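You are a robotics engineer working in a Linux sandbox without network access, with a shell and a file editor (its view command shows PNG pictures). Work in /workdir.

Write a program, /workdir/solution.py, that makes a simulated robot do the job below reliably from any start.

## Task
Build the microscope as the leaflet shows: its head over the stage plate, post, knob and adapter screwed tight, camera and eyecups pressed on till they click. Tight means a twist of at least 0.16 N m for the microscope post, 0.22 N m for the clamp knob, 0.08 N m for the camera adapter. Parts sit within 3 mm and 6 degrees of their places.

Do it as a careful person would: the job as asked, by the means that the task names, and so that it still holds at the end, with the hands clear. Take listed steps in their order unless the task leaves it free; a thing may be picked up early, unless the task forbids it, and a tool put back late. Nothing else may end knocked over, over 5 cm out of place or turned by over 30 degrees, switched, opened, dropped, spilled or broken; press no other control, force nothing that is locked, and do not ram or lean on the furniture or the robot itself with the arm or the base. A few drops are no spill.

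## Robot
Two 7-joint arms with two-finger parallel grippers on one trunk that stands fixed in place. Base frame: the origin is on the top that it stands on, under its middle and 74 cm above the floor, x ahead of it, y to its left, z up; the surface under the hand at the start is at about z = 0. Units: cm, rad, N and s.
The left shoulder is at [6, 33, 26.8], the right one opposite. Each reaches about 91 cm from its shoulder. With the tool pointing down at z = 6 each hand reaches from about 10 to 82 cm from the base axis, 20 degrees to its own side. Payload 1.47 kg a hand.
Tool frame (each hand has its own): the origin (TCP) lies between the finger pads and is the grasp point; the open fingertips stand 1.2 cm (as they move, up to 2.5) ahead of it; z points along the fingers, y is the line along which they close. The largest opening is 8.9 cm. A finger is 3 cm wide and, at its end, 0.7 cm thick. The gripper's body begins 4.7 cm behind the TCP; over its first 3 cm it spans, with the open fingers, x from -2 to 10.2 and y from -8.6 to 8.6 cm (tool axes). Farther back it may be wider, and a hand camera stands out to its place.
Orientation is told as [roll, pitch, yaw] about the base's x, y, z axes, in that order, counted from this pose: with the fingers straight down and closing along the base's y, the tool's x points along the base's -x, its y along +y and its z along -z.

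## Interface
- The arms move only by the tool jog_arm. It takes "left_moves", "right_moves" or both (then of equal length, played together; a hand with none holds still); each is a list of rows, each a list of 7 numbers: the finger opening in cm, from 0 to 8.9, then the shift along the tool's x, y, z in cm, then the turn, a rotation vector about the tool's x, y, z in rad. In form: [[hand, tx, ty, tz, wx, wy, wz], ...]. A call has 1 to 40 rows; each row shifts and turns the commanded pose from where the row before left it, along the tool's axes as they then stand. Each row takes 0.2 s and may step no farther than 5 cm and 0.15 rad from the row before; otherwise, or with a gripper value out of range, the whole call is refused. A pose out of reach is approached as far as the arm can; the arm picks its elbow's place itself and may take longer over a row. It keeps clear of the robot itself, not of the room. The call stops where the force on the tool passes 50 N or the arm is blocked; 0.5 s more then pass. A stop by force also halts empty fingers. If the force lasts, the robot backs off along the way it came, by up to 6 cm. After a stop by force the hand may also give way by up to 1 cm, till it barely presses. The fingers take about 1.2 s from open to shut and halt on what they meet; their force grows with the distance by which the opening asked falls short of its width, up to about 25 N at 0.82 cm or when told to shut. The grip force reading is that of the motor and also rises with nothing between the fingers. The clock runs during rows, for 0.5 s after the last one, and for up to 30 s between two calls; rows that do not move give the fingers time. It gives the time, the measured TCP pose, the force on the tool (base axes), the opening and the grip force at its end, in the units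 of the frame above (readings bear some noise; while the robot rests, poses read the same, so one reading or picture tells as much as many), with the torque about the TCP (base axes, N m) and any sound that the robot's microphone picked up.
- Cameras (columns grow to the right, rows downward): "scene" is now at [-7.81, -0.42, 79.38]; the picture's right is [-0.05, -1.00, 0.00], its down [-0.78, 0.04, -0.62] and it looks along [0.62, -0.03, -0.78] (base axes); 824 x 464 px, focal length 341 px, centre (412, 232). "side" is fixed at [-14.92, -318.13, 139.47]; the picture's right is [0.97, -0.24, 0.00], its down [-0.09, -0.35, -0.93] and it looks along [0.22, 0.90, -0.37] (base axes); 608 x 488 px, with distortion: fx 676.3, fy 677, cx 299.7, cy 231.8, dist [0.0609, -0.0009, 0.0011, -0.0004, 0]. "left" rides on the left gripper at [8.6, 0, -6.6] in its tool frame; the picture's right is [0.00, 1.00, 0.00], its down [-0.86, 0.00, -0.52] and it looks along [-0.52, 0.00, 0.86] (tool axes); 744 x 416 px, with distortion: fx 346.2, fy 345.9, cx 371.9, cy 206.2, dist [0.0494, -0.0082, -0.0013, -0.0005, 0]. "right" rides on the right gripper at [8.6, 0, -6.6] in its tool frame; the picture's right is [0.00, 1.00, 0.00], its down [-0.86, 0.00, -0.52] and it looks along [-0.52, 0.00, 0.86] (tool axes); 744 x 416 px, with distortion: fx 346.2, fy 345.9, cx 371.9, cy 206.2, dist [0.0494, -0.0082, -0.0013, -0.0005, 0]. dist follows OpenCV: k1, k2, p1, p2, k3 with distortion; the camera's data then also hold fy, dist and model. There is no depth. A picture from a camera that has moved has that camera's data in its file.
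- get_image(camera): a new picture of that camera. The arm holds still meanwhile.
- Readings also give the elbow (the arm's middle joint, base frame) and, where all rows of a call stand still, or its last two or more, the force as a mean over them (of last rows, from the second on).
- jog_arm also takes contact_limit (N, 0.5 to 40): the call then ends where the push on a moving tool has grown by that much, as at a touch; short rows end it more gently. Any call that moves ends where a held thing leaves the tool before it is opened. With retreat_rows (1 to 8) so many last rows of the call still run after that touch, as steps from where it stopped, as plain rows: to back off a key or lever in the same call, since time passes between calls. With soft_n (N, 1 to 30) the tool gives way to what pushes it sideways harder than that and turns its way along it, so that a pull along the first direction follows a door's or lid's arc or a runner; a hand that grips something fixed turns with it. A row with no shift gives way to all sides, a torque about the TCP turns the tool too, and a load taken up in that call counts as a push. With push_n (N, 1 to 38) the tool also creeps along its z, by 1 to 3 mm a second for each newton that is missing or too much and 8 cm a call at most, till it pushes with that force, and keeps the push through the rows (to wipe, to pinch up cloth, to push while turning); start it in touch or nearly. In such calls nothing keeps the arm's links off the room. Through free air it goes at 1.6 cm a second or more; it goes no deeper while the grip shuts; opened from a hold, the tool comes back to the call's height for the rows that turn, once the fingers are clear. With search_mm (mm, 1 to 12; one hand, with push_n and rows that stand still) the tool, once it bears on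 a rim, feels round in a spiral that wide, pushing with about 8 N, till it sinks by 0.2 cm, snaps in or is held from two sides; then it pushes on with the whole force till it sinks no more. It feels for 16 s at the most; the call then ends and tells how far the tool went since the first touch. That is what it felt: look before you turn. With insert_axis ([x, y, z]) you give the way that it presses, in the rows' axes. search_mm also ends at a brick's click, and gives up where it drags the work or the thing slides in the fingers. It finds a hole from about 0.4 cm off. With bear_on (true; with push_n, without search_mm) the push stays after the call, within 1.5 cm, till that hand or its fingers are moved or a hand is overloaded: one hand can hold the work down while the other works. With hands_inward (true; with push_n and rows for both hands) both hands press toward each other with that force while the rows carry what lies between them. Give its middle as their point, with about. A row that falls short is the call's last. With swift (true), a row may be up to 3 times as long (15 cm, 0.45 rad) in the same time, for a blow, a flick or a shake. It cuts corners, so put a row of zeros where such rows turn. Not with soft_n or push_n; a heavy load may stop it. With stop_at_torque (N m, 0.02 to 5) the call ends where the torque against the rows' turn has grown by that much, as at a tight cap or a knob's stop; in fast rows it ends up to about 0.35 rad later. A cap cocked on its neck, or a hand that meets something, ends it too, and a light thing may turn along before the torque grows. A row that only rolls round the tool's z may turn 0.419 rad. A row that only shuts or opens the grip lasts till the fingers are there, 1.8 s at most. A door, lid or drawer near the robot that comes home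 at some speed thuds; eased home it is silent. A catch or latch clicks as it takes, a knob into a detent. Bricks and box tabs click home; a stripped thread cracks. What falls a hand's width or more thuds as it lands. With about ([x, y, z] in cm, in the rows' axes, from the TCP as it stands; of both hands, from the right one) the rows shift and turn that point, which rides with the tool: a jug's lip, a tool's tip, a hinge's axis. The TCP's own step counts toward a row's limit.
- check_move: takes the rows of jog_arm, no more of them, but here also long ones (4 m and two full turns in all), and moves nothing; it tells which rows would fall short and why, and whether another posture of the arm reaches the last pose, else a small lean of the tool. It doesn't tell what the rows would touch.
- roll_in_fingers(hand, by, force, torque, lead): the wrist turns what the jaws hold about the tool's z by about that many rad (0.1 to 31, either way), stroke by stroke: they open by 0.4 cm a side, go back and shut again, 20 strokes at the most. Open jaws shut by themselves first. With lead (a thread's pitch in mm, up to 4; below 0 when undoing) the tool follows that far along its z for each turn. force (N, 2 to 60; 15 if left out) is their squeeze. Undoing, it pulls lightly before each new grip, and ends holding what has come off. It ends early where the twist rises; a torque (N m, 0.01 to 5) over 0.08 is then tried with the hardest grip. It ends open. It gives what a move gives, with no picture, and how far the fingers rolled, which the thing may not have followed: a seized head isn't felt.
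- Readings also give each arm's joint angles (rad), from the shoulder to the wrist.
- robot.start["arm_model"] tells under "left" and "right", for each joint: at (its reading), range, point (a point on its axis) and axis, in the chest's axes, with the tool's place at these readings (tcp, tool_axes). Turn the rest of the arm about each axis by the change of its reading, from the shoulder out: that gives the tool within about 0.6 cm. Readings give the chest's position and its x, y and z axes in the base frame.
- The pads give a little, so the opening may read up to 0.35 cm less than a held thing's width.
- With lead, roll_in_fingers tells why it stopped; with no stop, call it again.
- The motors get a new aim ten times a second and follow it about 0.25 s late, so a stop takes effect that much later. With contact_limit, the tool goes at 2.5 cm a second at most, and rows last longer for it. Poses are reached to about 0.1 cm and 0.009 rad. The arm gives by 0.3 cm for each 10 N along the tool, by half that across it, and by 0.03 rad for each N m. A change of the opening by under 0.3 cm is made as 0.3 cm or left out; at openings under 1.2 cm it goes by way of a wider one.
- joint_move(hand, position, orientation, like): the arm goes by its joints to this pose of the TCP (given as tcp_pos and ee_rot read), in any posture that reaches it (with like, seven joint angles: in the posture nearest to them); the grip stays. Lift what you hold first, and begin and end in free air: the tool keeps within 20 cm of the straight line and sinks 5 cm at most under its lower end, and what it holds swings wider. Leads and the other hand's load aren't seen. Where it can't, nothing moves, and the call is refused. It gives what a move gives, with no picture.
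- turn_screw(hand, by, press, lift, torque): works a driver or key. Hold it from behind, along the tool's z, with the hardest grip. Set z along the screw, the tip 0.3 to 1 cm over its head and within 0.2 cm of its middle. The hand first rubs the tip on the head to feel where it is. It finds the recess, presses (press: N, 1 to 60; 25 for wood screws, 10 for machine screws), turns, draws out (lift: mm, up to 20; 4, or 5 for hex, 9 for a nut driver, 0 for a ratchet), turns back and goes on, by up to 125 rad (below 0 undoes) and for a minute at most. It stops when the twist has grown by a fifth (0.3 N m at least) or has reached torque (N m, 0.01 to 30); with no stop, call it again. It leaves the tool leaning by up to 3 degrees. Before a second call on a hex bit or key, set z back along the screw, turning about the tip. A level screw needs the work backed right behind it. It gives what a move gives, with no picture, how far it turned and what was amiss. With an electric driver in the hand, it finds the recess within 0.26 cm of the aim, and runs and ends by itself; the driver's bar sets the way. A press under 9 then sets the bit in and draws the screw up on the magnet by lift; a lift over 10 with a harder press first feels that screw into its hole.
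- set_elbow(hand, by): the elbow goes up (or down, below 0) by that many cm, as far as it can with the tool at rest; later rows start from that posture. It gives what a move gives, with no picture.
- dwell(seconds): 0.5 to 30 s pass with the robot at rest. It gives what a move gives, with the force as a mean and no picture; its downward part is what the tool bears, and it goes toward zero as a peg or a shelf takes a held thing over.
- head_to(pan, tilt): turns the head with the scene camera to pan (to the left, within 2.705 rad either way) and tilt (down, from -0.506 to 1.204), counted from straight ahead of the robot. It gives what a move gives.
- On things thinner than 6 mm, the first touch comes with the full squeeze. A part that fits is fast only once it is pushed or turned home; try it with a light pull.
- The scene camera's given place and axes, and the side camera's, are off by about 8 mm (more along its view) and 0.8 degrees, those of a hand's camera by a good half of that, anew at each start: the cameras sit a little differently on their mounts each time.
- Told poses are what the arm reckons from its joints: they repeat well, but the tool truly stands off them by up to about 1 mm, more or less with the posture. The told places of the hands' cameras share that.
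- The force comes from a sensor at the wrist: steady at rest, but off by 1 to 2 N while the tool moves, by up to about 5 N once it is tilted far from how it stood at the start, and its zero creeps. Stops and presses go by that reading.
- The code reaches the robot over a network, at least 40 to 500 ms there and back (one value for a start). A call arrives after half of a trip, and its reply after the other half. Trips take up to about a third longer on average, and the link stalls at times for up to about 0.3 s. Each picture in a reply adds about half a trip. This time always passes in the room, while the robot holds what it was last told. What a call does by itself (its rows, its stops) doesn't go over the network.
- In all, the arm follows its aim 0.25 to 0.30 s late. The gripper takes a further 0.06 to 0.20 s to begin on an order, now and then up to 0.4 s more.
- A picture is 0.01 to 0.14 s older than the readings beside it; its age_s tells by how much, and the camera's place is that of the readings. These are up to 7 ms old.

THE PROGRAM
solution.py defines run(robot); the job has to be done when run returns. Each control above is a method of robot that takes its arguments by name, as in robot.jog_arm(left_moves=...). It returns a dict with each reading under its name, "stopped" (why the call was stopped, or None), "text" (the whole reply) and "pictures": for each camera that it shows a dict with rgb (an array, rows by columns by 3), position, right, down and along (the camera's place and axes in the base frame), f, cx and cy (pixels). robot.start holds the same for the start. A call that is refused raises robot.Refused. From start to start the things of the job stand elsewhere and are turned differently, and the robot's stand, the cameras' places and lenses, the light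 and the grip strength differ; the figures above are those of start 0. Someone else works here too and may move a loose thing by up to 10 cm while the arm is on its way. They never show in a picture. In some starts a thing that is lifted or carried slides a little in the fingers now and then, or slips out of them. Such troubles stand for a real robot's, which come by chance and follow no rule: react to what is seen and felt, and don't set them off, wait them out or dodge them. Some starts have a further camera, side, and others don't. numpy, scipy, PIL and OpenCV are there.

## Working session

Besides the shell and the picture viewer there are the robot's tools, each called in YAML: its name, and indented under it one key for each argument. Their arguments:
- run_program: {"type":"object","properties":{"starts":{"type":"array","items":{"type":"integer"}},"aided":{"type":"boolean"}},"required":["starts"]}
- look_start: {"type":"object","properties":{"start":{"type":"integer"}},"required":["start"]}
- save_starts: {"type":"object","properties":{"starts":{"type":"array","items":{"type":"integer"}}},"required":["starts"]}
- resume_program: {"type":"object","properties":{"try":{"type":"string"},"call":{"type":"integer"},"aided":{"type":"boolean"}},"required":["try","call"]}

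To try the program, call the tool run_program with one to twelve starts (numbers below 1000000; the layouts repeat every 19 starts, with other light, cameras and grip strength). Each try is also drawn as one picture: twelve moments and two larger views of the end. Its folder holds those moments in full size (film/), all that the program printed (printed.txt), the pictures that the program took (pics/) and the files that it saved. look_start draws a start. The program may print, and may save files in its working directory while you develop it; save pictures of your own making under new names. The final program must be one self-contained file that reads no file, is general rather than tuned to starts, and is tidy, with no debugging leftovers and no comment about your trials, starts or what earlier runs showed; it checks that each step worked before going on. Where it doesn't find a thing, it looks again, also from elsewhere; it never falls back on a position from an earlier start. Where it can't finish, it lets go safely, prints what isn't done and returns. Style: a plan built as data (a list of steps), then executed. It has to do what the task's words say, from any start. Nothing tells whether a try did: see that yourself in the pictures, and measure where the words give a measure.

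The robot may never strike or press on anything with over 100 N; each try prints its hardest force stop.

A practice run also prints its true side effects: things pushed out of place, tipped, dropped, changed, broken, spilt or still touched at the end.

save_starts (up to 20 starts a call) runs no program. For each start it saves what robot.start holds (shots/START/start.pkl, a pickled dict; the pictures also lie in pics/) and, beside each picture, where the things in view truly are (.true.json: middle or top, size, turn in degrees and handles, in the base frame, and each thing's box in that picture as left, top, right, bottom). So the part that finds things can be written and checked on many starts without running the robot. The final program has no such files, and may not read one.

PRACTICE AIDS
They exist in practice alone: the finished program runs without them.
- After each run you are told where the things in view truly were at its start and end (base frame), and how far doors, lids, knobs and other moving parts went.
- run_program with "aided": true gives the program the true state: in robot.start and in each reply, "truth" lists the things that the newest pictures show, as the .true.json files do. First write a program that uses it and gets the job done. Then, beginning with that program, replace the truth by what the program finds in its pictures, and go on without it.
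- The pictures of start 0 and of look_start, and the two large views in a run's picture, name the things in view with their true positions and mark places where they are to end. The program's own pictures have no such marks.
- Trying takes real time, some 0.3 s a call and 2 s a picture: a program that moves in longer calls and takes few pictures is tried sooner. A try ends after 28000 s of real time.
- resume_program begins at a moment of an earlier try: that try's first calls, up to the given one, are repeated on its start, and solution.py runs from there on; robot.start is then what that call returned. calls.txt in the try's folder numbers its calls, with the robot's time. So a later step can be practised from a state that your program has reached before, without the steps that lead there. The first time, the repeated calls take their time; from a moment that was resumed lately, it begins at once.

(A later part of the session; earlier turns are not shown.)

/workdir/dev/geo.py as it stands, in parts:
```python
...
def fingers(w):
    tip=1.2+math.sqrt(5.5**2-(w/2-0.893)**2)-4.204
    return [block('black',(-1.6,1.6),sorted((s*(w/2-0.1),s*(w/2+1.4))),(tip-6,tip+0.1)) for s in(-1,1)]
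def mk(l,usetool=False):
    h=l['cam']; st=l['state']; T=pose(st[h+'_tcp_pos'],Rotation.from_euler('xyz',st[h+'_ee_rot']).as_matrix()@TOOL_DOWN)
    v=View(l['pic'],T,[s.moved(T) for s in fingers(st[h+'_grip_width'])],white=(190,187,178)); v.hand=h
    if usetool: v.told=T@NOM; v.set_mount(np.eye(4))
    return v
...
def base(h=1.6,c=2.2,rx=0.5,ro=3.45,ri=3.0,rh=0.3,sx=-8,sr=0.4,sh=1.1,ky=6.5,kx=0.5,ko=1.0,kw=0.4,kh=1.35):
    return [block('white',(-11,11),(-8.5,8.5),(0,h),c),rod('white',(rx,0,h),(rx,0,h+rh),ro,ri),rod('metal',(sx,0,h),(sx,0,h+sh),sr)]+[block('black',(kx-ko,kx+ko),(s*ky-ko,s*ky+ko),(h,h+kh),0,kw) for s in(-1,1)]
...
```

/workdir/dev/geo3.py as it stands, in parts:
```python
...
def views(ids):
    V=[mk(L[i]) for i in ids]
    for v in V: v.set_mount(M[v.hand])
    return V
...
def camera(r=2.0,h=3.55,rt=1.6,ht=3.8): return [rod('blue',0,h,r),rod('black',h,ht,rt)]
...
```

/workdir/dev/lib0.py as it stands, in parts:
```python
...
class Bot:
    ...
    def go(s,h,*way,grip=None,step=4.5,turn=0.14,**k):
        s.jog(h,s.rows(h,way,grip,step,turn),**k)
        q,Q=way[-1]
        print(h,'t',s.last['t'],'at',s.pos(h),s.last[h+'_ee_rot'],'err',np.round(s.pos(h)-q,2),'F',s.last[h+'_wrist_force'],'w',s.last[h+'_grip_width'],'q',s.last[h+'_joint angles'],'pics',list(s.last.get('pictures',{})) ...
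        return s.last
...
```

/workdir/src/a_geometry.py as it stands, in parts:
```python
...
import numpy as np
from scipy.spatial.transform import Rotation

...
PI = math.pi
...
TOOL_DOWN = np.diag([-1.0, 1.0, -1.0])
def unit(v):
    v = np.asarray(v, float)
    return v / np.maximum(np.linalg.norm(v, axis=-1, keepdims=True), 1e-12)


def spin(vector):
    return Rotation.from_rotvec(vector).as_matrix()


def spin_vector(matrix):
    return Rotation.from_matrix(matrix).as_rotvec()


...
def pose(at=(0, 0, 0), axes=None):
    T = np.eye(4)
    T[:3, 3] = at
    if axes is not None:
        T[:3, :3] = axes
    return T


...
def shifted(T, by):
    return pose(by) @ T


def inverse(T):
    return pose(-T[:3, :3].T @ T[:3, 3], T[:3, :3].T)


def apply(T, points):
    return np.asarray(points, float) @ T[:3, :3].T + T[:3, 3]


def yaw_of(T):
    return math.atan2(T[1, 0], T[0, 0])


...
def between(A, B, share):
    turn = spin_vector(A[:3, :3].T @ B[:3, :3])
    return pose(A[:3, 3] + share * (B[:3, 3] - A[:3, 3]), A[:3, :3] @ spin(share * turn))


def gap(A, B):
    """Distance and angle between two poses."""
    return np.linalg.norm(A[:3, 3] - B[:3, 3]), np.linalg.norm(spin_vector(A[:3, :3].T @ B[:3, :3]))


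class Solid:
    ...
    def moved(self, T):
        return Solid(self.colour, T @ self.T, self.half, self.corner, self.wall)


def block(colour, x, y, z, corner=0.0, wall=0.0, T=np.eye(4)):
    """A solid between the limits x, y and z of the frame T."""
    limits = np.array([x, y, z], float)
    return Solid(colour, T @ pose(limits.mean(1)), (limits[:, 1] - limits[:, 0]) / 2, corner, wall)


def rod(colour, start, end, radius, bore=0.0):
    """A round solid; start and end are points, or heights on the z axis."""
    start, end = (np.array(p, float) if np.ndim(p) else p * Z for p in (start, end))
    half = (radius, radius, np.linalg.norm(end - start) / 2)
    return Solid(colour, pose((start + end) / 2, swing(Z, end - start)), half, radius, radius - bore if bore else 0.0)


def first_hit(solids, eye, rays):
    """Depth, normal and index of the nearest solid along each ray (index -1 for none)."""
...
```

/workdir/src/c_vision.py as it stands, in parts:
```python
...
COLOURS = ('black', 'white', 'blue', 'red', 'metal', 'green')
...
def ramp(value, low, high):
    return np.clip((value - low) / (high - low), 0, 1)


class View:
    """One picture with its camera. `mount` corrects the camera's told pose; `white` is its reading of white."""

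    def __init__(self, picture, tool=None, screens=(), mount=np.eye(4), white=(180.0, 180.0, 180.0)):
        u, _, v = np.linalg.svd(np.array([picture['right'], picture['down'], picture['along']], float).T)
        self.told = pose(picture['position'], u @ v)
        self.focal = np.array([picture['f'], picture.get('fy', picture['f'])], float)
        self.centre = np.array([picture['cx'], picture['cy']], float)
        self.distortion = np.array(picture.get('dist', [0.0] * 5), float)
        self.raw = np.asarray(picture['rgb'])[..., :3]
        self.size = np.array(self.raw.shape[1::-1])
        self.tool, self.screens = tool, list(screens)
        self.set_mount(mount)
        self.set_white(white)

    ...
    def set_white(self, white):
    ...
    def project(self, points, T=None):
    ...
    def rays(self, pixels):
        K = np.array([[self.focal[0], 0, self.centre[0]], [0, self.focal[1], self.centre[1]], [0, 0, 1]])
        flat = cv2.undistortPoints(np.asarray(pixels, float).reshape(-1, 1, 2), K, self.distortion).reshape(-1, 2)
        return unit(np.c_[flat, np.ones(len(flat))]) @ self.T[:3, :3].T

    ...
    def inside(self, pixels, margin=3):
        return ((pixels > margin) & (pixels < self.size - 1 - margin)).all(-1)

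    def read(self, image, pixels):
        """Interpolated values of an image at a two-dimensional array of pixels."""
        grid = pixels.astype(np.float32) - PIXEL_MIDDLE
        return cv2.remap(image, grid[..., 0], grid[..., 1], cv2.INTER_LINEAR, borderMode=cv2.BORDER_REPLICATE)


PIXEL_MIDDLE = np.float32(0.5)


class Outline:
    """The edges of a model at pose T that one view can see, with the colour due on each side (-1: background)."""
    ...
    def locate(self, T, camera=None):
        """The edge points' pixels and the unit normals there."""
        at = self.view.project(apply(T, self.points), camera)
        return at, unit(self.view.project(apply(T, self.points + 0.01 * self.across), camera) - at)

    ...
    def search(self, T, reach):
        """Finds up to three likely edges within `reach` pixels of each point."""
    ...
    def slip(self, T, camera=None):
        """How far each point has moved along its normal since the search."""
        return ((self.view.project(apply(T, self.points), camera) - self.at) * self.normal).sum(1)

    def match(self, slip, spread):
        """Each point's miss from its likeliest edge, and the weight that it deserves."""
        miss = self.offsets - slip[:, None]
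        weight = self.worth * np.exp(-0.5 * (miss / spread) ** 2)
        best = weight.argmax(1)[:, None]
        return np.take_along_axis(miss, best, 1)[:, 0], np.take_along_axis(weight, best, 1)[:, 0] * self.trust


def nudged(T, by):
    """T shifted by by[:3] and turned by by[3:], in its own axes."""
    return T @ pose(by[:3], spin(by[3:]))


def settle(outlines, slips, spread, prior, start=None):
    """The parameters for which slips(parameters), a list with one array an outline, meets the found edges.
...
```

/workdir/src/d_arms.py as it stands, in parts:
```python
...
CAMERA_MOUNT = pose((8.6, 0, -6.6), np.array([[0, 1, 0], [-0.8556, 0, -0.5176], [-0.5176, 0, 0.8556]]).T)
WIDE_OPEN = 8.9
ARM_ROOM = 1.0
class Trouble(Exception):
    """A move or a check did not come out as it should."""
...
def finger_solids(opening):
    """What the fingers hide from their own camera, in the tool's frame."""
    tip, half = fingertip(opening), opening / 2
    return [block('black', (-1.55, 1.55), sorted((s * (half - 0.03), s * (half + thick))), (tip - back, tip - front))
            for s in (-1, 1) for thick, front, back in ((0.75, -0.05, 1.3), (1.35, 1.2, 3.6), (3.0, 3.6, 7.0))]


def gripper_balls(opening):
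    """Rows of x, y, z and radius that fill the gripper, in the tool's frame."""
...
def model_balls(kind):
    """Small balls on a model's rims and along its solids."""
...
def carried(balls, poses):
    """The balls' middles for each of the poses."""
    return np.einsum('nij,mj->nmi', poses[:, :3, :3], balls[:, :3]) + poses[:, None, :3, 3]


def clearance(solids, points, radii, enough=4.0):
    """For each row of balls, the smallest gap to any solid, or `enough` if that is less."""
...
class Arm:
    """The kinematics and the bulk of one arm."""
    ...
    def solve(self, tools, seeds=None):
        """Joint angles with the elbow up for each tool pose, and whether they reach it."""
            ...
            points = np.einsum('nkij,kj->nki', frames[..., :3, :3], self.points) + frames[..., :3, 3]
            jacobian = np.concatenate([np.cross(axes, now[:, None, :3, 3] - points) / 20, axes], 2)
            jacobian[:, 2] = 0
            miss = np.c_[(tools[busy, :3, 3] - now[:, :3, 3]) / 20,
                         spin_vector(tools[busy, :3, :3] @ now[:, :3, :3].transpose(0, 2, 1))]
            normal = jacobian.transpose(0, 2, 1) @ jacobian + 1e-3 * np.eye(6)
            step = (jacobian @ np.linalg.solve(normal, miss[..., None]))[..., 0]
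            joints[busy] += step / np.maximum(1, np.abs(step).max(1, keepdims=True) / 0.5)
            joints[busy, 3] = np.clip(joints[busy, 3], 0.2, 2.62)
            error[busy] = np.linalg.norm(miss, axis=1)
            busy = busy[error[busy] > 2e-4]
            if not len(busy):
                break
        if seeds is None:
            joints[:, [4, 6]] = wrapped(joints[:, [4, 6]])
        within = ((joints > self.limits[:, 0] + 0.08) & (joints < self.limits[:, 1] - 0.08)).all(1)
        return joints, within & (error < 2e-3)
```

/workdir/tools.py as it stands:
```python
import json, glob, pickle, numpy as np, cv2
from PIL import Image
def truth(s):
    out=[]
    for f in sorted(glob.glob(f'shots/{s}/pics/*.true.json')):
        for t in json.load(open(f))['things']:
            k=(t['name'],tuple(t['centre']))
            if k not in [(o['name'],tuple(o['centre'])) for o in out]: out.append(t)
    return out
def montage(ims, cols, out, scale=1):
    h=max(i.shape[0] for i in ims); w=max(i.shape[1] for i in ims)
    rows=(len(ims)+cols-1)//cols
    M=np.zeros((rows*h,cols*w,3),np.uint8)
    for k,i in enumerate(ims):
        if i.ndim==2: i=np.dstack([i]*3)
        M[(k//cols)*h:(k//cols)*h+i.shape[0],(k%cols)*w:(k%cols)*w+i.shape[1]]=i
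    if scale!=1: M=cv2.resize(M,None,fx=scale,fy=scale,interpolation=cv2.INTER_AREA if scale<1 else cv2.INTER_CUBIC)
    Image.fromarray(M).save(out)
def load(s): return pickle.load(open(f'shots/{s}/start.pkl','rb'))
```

```bash
cd /workdir; sed -i 's/np.clip(joints\[busy, 3\], 0.2, 2.62)/np.clip(joints[busy, 3], 0.55, 2.9)/' src/d_arms.py; cat >> src/d_arms.py <<'EOF'


class Hand:
    """One arm's gripper and camera. `readings` is shared by both hands and holds the robot's latest reply."""

    def __init__(self, robot, side, readings):
        self.robot, self.side, self.readings = robot, side, readings
        self.arm = Arm(robot.start, side)
        self.outward = 1 if side == 'left' else -1
        self.mount, self.white = np.eye(4), np.full(3, 180.0)
        self.correction = np.eye(4)
        self.opening = WIDE_OPEN
        self.load, self.grip = None, None

    def reading(self, name):
        return np.array(self.readings[f'{self.side}_{name}'], float)

    @property
    def joints(self):
        return self.reading('joint angles')

    @property
    def width(self):
        return float(np.clip(self.reading('grip_width'), 0, WIDE_OPEN))

    @property
    def told(self):
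        return pose(self.reading('tcp_pos'), Rotation.from_euler('xyz', self.reading('ee_rot')).as_matrix() @ TOOL_DOWN)

    @property
    def T(self):
        """The tool's pose in the frame that this hand's camera measures in."""
        return self.correction @ self.told

    def call(self, control, **arguments):
        try:
            reply = getattr(self.robot, control)(**arguments)
        except self.robot.Refused as refusal:
            raise Trouble(f'{control} was refused: {refusal}') from refusal
        self.readings.update(reply)
        return reply

    def look(self):
        picture = self.robot.get_image(camera=self.side)['pictures'][self.side]
        view = View(picture, self.mount, self.white)
        view.tool = view.told @ inverse(CAMERA_MOUNT)
        view.screens = [s.moved(view.tool) for s in finger_solids(self.width)]
        self.correction = view.tool @ inverse(self.told)
        return view

    def rows(self, way, stride=2.5):
        """The rows of jog_arm that take the tool straight through the poses of `way`."""
        rows, here = [], self.T
        for goal in way:
            distance, angle = gap(here, goal)
            count = max(1, math.ceil(max(distance / stride, angle / min(0.12, 0.1 * stride))))
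            stops = [between(here, goal, k / count) for k in range(count + 1)]
            for a, b in zip(stops, stops[1:]):
                step = inverse(a) @ b
                rows.append([self.opening, *map(float, step[:3, 3]), *map(float, spin_vector(step[:3, :3]))])
            here = goal
        return rows

    def jog(self, rows, **options):
        """Plays rows; returns why they were stopped, or None."""
        for first in range(0, len(rows), 40):
            stopped = self.call('jog_arm', **{f'{self.side}_moves': rows[first:first + 40]}, **options)['stopped']
            if stopped:
                return stopped
        return None

    def move(self, *way, stride=2.5, **options):
        return self.jog(self.rows(way, stride), **options)

    def still(self, count=1):
        return [[self.opening, 0, 0, 0, 0, 0, 0]] * count

    def set_opening(self, opening):
        self.opening = float(opening)
        self.jog(self.still())

    def swing_to(self, joints):
        """Goes by the joints to a posture; returns why it was stopped, or None."""
        tool = self.arm.tools(joints)[0]
        angles = Rotation.from_matrix(tool[:3, :3] @ TOOL_DOWN).as_euler('xyz')
        self.correction = np.eye(4)
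        return self.call('joint_move', hand=self.side, position=tool[:3, 3].tolist(), orientation=angles.tolist(),
                         like=[float(q) for q in joints])['stopped']
EOF
python3 - <<'EOF'
s=open('/workdir/src/c_vision.py').read()
s=s.replace("def __init__(self, picture, tool=None, screens=(), mount=np.eye(4), white=(180.0, 180.0, 180.0)):","def __init__(self, picture, mount=np.eye(4), white=(180.0, 180.0, 180.0)):")
s=s.replace("self.tool, self.screens = tool, list(screens)","self.tool, self.screens = None, []")
s=s.replace("\n\nPIXEL_MIDDLE = np.float32(0.5)\n","")
s=s.replace("pixels.astype(np.float32) - PIXEL_MIDDLE","pixels.astype(np.float32) - np.float32(0.5)")
s+='''

def outlines_of(views, solids, T, others=()):
    return [o for o in (Outline(view, solids, T, others) for view in views) if len(o.points) >= 12]


def support(outlines, slips):
    """The share of the model's visible edges that lie on edges in the pictures."""
    matched = sum(o.match(slip, 1.0)[1].sum() for o, slip in zip(outlines, slips))
    return matched / (sum(o.trust.sum() for o in outlines) + 10)


def fit(views, solids, T, prior, others=(), reaches=(6, 3, 2)):
    """Moves a model from pose T until its edges meet those in the views.

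    `prior` tells how far T may be off: along and about the axes of T, or as a 6 x n matrix whose columns are
    the motions that are free. Returns the pose and its support.
    """
    freedom = np.diag(prior) if np.ndim(prior) == 1 else np.asarray(prior)
    values, strength = np.zeros(freedom.shape[1]), 0.0
    for reach in reaches:
        now = nudged(T, freedom @ values)
        outlines = outlines_of(views, solids, now, others)
        if not outlines:
            return now, 0.0
        for outline in outlines:
            outline.search(now, reach)

        def slips(trial):
            return [o.slip(nudged(T, freedom @ trial)) for o in outlines]

        values, _ = settle(outlines, slips, max(0.7, reach / 2.5), np.full(len(values), 0.5), values)
        strength = support(outlines, slips(values))
    return nudged(T, freedom @ values), strength


class Chart:
    """The colours of several views laid onto level planes over a piece of the bench, to seek models in."""

    def __init__(self, views, low, high, cell=0.25, ground=lambda xy: 0.0):
        self.views, self.low, self.cell = views, np.array(low, float), cell
        self.grid = np.stack(np.meshgrid(*(np.arange(a, b, cell) for a, b in zip(low, high)), indexing='ij'), -1)
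        self.ground = np.broadcast_to(ground(self.grid), self.grid.shape[:2])
        self.masks, self.levels = [self.unscreened(view) for view in views], {}

    @staticmethod
    def unscreened(view):
        u, v = np.meshgrid(np.arange(2, view.size[0], 4), np.arange(2, view.size[1], 4))
        free = first_hit(view.screens, view.eye, view.rays(np.stack([u, v], -1)))[2].reshape(u.shape) < 0
        return cv2.resize(cv2.erode(free.astype(np.float32), np.ones((3, 3))), tuple(view.size))

    def level(self, z):
        """Each colour's share at height z over the ground; where no view sees, all are zero."""
        if z not in self.levels:
            points = np.dstack([self.grid, self.ground + z])
            total, count = np.zeros((len(COLOURS), *self.ground.shape), np.float32), 0.05
            for view, mask in zip(self.views, self.masks):
                pixels = view.project(points)
                sharpness = (25 / np.linalg.norm(points - view.eye, axis=-1)) ** 3
                weight = (view.inside(pixels) * view.read(mask, pixels) * sharpness).astype(np.float32)
                total += np.stack([view.read(share, pixels) for share in view.colour]) * weight
                count = count + weight
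            self.levels[z] = total / count
        return self.levels[z]

    def probes(self, solids):
        """Points on a model's top with their colours, and points around it that should lack them."""
        corners = np.vstack([s.T[:3, 3] + sign * np.abs(s.T[:3, :3]) @ s.half for s in solids for sign in (-1, 1)])
        low, high = corners.min(0)[:2], corners.max(0)[:2]
        pitch = max(0.22, math.sqrt(np.prod(high - low)) / 16)
        flat = np.stack(np.meshgrid(*(np.arange(a - 3 * pitch, b + 3 * pitch, pitch) for a, b in zip(low, high))), -1)
        flat = flat.reshape(-1, 2)
        depth, _, index = first_hit(solids, 1e4 * Z, unit(np.c_[flat, np.full(len(flat), -1e4)]))
        on = index >= 0
        apart = np.linalg.norm(flat[:, None] - flat[on], axis=-1)
        nearest = np.flatnonzero(on)[apart.argmin(1)]
        around = (apart.min(1) > 1.3 * pitch) & (apart.min(1) < 3.1 * pitch)
        colours = np.array([COLOURS.index(s.colour) for s in solids])[index[nearest]]
        weights = np.where(on, 1 / np.sqrt(np.bincount(colours[on], minlength=len(COLOURS)) + 1)[colours], 0)
        weights = weights / weights.sum() - 0.6 * around / around.sum()
        used = weights != 0
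        return flat[used], np.round(2 * (1e4 - depth[nearest]))[used] / 2, colours[used], weights[used]

    def seek(self, solids, yaws=(0.0,), count=4, apart=2.0):
        """The likeliest places of a model that rests on the ground, as (score, pose)."""
        flat, heights, colours, weights = self.probes(solids)
        pad = int(np.linalg.norm(flat, axis=1).max() / self.cell) + 2
        rows, columns = self.ground.shape
        padded = {key: np.pad(self.level(key[0])[key[1]], pad) for key in set(zip(heights, colours))}
        best, best_yaw = np.full((rows, columns), -1.0), np.zeros((rows, columns))
        for yaw in yaws:
            score = np.zeros((rows, columns), np.float32)
            cells = np.round(flat @ spin(Z * yaw)[:2, :2].T / self.cell).astype(int) + pad
            for (i, j), z, colour, weight in zip(cells, heights, colours, weights):
                score += np.float32(weight) * padded[z, colour][i:i + rows, j:j + columns]
            best_yaw[score > best] = yaw
            best = np.maximum(best, score)
        found = []
        for _ in range(count):
            cell = np.unravel_index(best.argmax(), best.shape)
            found.append((best[cell], pose((*self.grid[cell], self.ground[cell]), spin(Z * best_yaw[cell]))))
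            best[np.linalg.norm(self.grid - self.grid[cell], axis=-1) < apart] = -1
        return found
'''
open('/workdir/src/c_vision.py','w').write(s)
s=open('/workdir/dev/geo.py').read()
s=s.replace("v=View(l['pic'],T,[s.moved(T) for s in fingers(st[h+'_grip_width'])],white=(190,187,178)); v.hand=h","v=View(l['pic'],white=(190,187,178)); v.hand=h; v.tool=T; v.screens=[s.moved(T) for s in fingers(st[h+'_grip_width'])]")
open('/workdir/dev/geo.py','w').write(s)
EOF
cat > src/e_bench.py <<'EOF'

# ---------------------------------------------------------------- the bench and ways across it

WALL_FROM_MAT = 54.0
TRAVEL_ROOM = 2.0


class Bench:
    """What is known to stand on the bench and around it, and where the hands can go."""

    def __init__(self, hands):
        self.hands, self.things, self.room, self.unseen = hands, [], [], []

    def set_room(self, mat):
        """The bench top, the head camera's mast, and the wall with its switch box to the left of the mat."""
        wall = mat[1, 3] + WALL_FROM_MAT
        self.room = [block('white', (-30, 120), (-120, 120), (-20, 0)), block('black', (-25, 1), (-5, 5), (0, 90)),
                     block('white', (-60, 150), (wall, wall + 30), (34, 120)),
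                     block('white', (-60, 150), (wall + 4, wall + 30), (0, 34))]

    def all(self, kind):
        return [thing for thing in self.things if thing.kind == kind]

    def one(self, kind):
        return self.all(kind)[0]

    def other(self, hand):
        return self.hands[self.hands[0] is hand]

    def solids(self, but=()):
        loads = [hand.load for hand in self.hands]
        return [s for thing in self.things if thing not in but and thing not in loads for s in thing.solids()]

    def ground(self, xy):
        """The height of what a small thing would rest on at xy: the bench, the mat or the base."""
        points, height = np.concatenate([xy, np.zeros_like(xy[..., :1])], -1), 0.0
        for kind, half, top in (('mat', MAT_HALF, MAT_TOP), ('base', (11, 8.5), MAT_TOP + BASE_TOP)):
            for thing in self.all(kind):
                height = np.where((np.abs(apply(inverse(thing.T), points)[..., :2]) < half).all(-1), top, height)
        return height

    def gripper_room(self, tools, opening, but=(), extra=()):
        balls = gripper_balls(opening)
        solids = [*self.solids(but), *extra, *self.room, *self.unseen]
        return clearance(solids, carried(balls, tools), balls[:, 3])

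    def load_room(self, kind, poses, but=()):
        balls = model_balls(kind)
        return clearance([*self.solids(but), *self.room, *self.unseen], carried(balls, poses), balls[:, 3])

    def arm_room(self, hand, joints):
        """How clear the links are of the room, of their own pedestal and of things, beyond a margin."""
        arm = hand.arm
        moving, bulk = arm.links > 0, arm.bulk(joints)
        room = clearance([*self.solids(), *self.room, *self.unseen], bulk[:, moving], arm.balls[moving, 3], 6.0)
        pedestal = rod('white', arm.points[1] * (1, 1, 0), arm.points[1] + 4 * Z, 9.0)
        balls = gripper_balls(WIDE_OPEN)
        own = clearance([pedestal], carried(balls, arm.tools(joints)), balls[:, 3], 6.0)
        return np.minimum(room, own) - ARM_ROOM

    def mutual_room(self, hand, joints):
        """How clear this arm is of the other one, beyond a margin."""
        other, balls = self.other(hand), gripper_balls(WIDE_OPEN)
        balls = np.vstack([balls[balls[:, 3] >= 1], [(0, y, 0, 2.5) for y in (-4, 0, 4)]])
        mine, theirs = (np.concatenate([h.arm.bulk(q), carried(balls, h.arm.tools(q))], 1)
                        for h, q in ((hand, joints), (other, other.joints)))
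        radii = np.r_[hand.arm.balls[:, 3], balls[:, 3]]
        gaps = np.linalg.norm(mine[:, :, None] - theirs[0], axis=-1) - radii[:, None] - radii
        return gaps.min((1, 2)) - 3.0

    def travel_room(self, hand, joints):
        """How clear the arm, the gripper and its load are of everything, in each posture."""
        tools = hand.arm.tools(joints)
        room = np.minimum(self.gripper_room(tools, hand.width), self.mutual_room(hand, joints))
        room = np.minimum(room, self.arm_room(hand, joints) + 1.0)
        if hand.load:
            room = np.minimum(room, self.load_room(hand.load.kind, tools @ inverse(hand.grip)))
        return room

    def route(self, hand, goal):
        """Postures through which the joints can go straight to the posture `goal` and touch nothing."""
        start, arm = hand.joints, hand.arm
        ends = np.array([start, goal])
        tools = arm.tools(ends)
        lifts = [(0, 0, 8), (0, 0, 16), (-6, 0, 14), (-10, 0, 24), (0, 0, 26)]
        raised, reached = arm.solve(np.array([shifted(T, lift) for T in tools for lift in lifts]),
                                    np.repeat(ends, len(lifts), 0))
        high = [[share * start[0] + (1 - share) * goal[0], -0.1, 0, 1.7, 0, 1.5, roll]
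                for share in (0, 0.5, 1) for roll in (start[6], goal[6])]
        nodes = np.vstack([ends, raised[reached], high])
        end_room = np.minimum(self.travel_room(hand, ends) - 0.3, TRAVEL_ROOM)
        cost = np.linalg.norm((nodes[:, None] - nodes) * (1.5, 1.5, 1, 1.2, 0.6, 0.6, 0.3), axis=-1) + 0.3
        passed = set()

        def passable(i, j):
            count = 3 + int(np.abs((nodes[j] - nodes[i]) * (2, 2, 1, 1.5, 1, 1, 0.5)).sum() / 0.06)
            postures = np.linspace(nodes[i], nodes[j], count)
            away = np.linalg.norm(arm.tools(postures)[:, None, :3, 3] - tools[:, :3, 3], axis=-1)
            wanted = np.minimum((end_room + 0.25 * np.maximum(away - 1, 0)).min(1), TRAVEL_ROOM)
            return (self.travel_room(hand, postures) >= wanted).all()

        while True:
            lengths, previous = shortest_path(np.where(np.isfinite(cost), cost, 0), indices=0, return_predecessors=True)
            if not np.isfinite(lengths[1]):
                return None
            path = [1]
            while path[0]:
                path.insert(0, previous[path[0]])
            for i, j in zip(path, path[1:]):
                if (i, j) not in passed and not passable(i, j):
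                    cost[i, j] = cost[j, i] = np.inf
                    break
                passed.add((i, j))
            else:
                return nodes[path]

    def travel(self, hand, goal):
        """Takes a hand to the posture `goal`; False, with no move, where there is no way."""
        route = self.route(hand, goal)
        if route is None:
            return False
        for a, b in zip(route, route[1:]):
            hops = math.ceil(np.abs((b - a) * (1, 1, 1, 1, 0.8, 0.8, 0.3)).max() / 0.9)
            for posture in np.linspace(a, b, hops + 1)[1:]:
                stopped = hand.swing_to(posture)
                if stopped:
                    raise Trouble(stopped)
        return True

    def postures(self, hand, tools, opening, room=1.0, but=(), extra=()):
        """Joint angles for each tool pose and how awkward they are; inf where the pose can't be taken."""
        tools = np.asarray(tools)
        joints, cost = np.zeros((len(tools), 7)), np.full(len(tools), np.inf)
        free = self.gripper_room(tools, opening, but, extra)
        index = np.flatnonzero(free >= room)
        if len(index):
            joints[index], reached = hand.arm.solve(tools[index])
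            index = index[reached]
        if len(index):
            q, arm_room = joints[index], self.arm_room(hand, joints[index])
            cost[index] = (np.where(arm_room > 0, 0, np.inf) + ramp(arm_room, 3, 0) + 2 * ramp(q[:, 3], 1.1, 0.55)
                           + 3 * ramp(np.abs(q[:, 5]), 0.6, 0.15) + 2 * ramp(np.abs(q[:, [4, 6]]), 2.3, 3.0).sum(1)
                           + 0.3 * np.abs(q[:, 4]) + 0.1 * np.abs(q[:, 6]))
        return joints, cost

    def go_to_any(self, hand, tools, costs=0.0, room=2.0):
        """Takes a hand to the handiest of several tool poses; returns its index, or None if none can be reached."""
        joints, cost = self.postures(hand, tools, hand.width, room)
        cost = cost + costs + 0.25 * np.abs(joints - hand.joints).sum(1)
        for index in np.argsort(cost)[:6]:
            if np.isfinite(cost[index]) and self.travel(hand, joints[index]):
                return index
        return None

    def park(self, hand):
        """Takes a hand up and out to its own side, unless it is there."""
        place = np.array([36.0, self.one('mat').T[1, 3] + (37 if hand.outward > 0 else -44), 40.0])
        if np.linalg.norm(hand.T[:3, 3] - place) > 3:
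            tools = [pose(place, spin(Z * yaw) @ TOOL_DOWN) for yaw in np.arange(8) * PI / 4]
            if self.go_to_any(hand, tools) is None:
                raise Trouble(f'the {hand.side} hand finds no way aside')


def vantage(target, distance, heading, dip):
    """The tool pose from which the hand's camera looks at a target along a heading, dipped below the level."""
    along = spin(Z * heading) @ spin(Y * dip) @ X
    right = spin(Z * heading) @ Y
    return pose(target - distance * along, np.c_[right, np.cross(along, right), along]) @ inverse(CAMERA_MOUNT)
EOF
sed -i 's/^from scipy.spatial.transform import Rotation/from scipy.sparse.csgraph import shortest_path\nfrom scipy.spatial.transform import Rotation/' src/a_geometry.py
cat > dev/env.py <<'EOF'
import sys,glob,os; os.chdir('/workdir'); sys.path.insert(0,'/workdir'); sys.path.insert(0,'/workdir/dev')
from tools import *
for _f in sorted(glob.glob('src/*.py')): exec(compile(open(_f).read(),_f,'exec'))
np.set_printoptions(precision=2,suppress=True,linewidth=200)
def overlay(v,items,size=400,pad=14,centre=None):
    O=[(Outline(v,S,T),T) for S,T in items]; pts=[o.locate(T)[0] for o,T in O if len(o.points)]
    if not pts: return np.zeros((size,size,3),np.uint8)
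    at=np.vstack(pts)
    lo=np.maximum(at.min(0)-pad,0).astype(int); hi=np.minimum(at.max(0)+pad,v.size).astype(int); k=size/max(hi-lo)
    im=cv2.resize((255*(v.raw[lo[1]:hi[1],lo[0]:hi[0]]/255.)**0.6).astype(np.uint8),None,fx=k,fy=k,interpolation=cv2.INTER_CUBIC)
    for p in at: cv2.circle(im,tuple((((p-lo)*k-0.5)*16).astype(int)),12,(255,40,0),-1,cv2.LINE_AA,4)
    return im
EOF
cat > dev/t1.py <<'EOF'
from env import *
import time
def white_of(view):
    rgb=view.raw.reshape(-1,3).astype(float); l=rgb.mean(1); sat=(rgb.max(1)-rgb.min(1))/(l+1)
    m=(l>np.percentile(l,85))&(l<250); m&=sat<np.percentile(sat[m],60)
    return np.median(rgb[m],0)
for s in range(19):
    t=time.time(); st=load(s); v=View(st['pictures']['scene']); w=white_of(v); v.set_white(w)
    ch=Chart([v],(25,-45),(80,45),0.5)
    S=[block('green',(-14,14),(-16,16),(0,MAT_TOP))]+[x.moved(pose(Z*MAT_TOP)) for x in MODELS['base']]
    f=ch.seek(S,np.radians(np.arange(-12,13,3)),2,6)
    tr=[x for x in truth(s) if 'base' in x['name']][0]
    print(s,w,[(round(float(a),2),T[:2,3]-tr['centre'][:2],round(np.degrees(yaw_of(T)))) for a,T in f],'%.2f'%(time.time()-t))
EOF
python3 dev/t1.py
```

```text
0 [187. 189. 189.] [(0.17, array([ 0., -1.]), 0), (0.13, array([0., 5.]), 3)] 0.14
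1 [219. 224. 227.] [(0.16, array([1., 0.]), 0), (0.11, array([1.5, 6. ]), 3)] 0.12
2 [212. 208. 205.] [(0.17, array([-1.5, -0.5]), -3), (0.13, array([-1. ,  5.5]), 3)] 0.11
3 [224. 222. 223.] [(0.17, array([ 1.5, -1.5]), -3), (0.12, array([ 1., -8.]), 0)] 0.10
4 [241. 234. 226.] [(0.17, array([ 1. , -1.5]), -3), (0.12, array([ 1., -8.]), 0)] 0.11
5 [193. 202. 201.] [(0.17, array([-1.,  0.]), -3), (0.13, array([-1.,  6.]), 0)] 0.11
6 [223. 216. 209.] [(0.17, array([ 0., -1.]), 0), (0.12, array([0.5, 5. ]), 3)] 0.10
7 [238. 235. 234.] [(0.17, array([-2.,  1.]), -3), (0.13, array([-1.5,  7. ]), 3)] 0.11
8 [196. 190. 176.] [(0.16, array([2. , 0.5]), 0), (0.12, array([2. , 6.5]), 3)] 0.11
9 [238. 237. 235.] [(0.19, array([-0.5, -0.5]), 0), (0.14, array([0. , 5.5]), -3)] 0.11
10 [215. 213. 201.] [(0.16, array([ 2.5, -1. ]), 0), (0.12, array([2.5, 5. ]), 0)] 0.11
11 [217. 219. 215.] [(0.17, array([0. , 0.5]), -3), (0.12, array([0. , 6.5]), 0)] 0.11
12 [220. 218. 218.] [(0.17, array([ 0.5, -0.5]), 0), (0.13, array([-12.,  24.]), -3)] 0.11
13 [206. 201. 201.] [(0.17, array([ 1. , -1.5]), -3), (0.12, array([ 1., 12.]), 0)] 0.11
14 [188. 196. 207.] [(0.16, array([0., 0.]), -3), (0.12, array([  0.5, -12.5]), 3)] 0.11
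15 [195. 185. 172.] [(0.18, array([ 0., -1.]), -3), (0.13, array([ 0. , -7.5]), 0)] 0.11
16 [221. 221. 210.] [(0.17, array([ 0. , -0.5]), -3), (0.12, array([ 0., -7.]), 3)] 0.11
17 [202. 201. 204.] [(0.17, array([1., 0.]), 0), (0.12, array([1., 6.]), 0)] 0.11
18 [253. 234. 227.] [(0.17, array([ 0.5, -0.5]), -3), (0.13, array([1. , 5.5]), 3)] 0.11
```

```bash
cd /workdir && ls -la . src dev runs && wc -l src/*.py
```

```text
.:
total 48
drwxr-xr-x  8 agent agent 4096 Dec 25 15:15 .
drwxr-xr-x 22 root  root  4096 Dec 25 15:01 ..
drwxr-xr-x  2 agent agent 4096 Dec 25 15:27 dev
drwxr-xr-x  2 agent agent 4096 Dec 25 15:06 pics
drwxr-xr-x  5 agent agent 4096 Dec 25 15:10 runs
drwxr-xr-x 21 agent agent 4096 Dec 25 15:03 shots
-rw-r--r--  1 agent agent 7174 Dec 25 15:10 solution.py
drwxr-xr-x  2 agent agent 4096 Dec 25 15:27 src
drwxr-xr-x  3 agent agent 4096 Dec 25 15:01 start0
-rw-r--r--  1 agent agent  897 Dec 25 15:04 tools.py

dev:
total 68
drwxr-xr-x 2 agent agent 4096 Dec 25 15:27 .
drwxr-xr-x 8 agent agent 4096 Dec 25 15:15 ..
-rw-r--r-- 1 agent agent 1585 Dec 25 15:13 armfit.py
-rw-r--r-- 1 agent agent  881 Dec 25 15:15 ba.py
-rw-r--r-- 1 agent agent 1166 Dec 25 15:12 cam0.py
-rw-r--r-- 1 agent agent  855 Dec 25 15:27 env.py
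-rw-r--r-- 1 agent agent 5276 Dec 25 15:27 geo.py
-rw-r--r-- 1 agent agent 1820 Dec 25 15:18 geo1.py
-rw-r--r-- 1 agent agent 1327 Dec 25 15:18 geo2.py
-rw-r--r-- 1 agent agent 3363 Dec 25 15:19 geo3.py
-rw-r--r-- 1 agent agent 1519 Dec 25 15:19 geo4.py
-rw-r--r-- 1 agent agent 1278 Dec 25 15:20 geo5.py
-rw-r--r-- 1 agent agent 2750 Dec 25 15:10 kin0.py
-rw-r--r-- 1 agent agent 1712 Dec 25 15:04 lib0.py
-rw-r--r-- 1 agent agent  457 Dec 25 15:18 mounts0.pkl
-rw-r--r-- 1 agent agent  739 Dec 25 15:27 t1.py

runs:
total 20
drwxr-xr-x 5 agent agent 4096 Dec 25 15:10 .
drwxr-xr-x 8 agent agent 4096 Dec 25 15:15 ..
drwxr-xr-x 4 agent agent 4096 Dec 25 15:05 002_start0
drwxr-xr-x 4 agent agent 4096 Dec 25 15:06 003_start0
drwxr-xr-x 4 agent agent 4096 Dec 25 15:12 004_start0

src:
total 60
drwxr-xr-x 2 agent agent  4096 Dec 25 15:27 .
drwxr-xr-x 8 agent agent  4096 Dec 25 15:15 ..
-rw-r--r-- 1 agent agent  7375 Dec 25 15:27 a_geometry.py
-rw-r--r-- 1 agent agent  3455 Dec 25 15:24 b_parts.py
-rw-r--r-- 1 agent agent 14604 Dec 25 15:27 c_vision.py
-rw-r--r-- 1 agent agent 11140 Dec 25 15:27 d_arms.py
-rw-r--r-- 1 agent agent  8653 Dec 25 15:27 e_bench.py
  188 src/a_geometry.py
   67 src/b_parts.py
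  273 src/c_vision.py
  232 src/d_arms.py
  168 src/e_bench.py
  928 total
```

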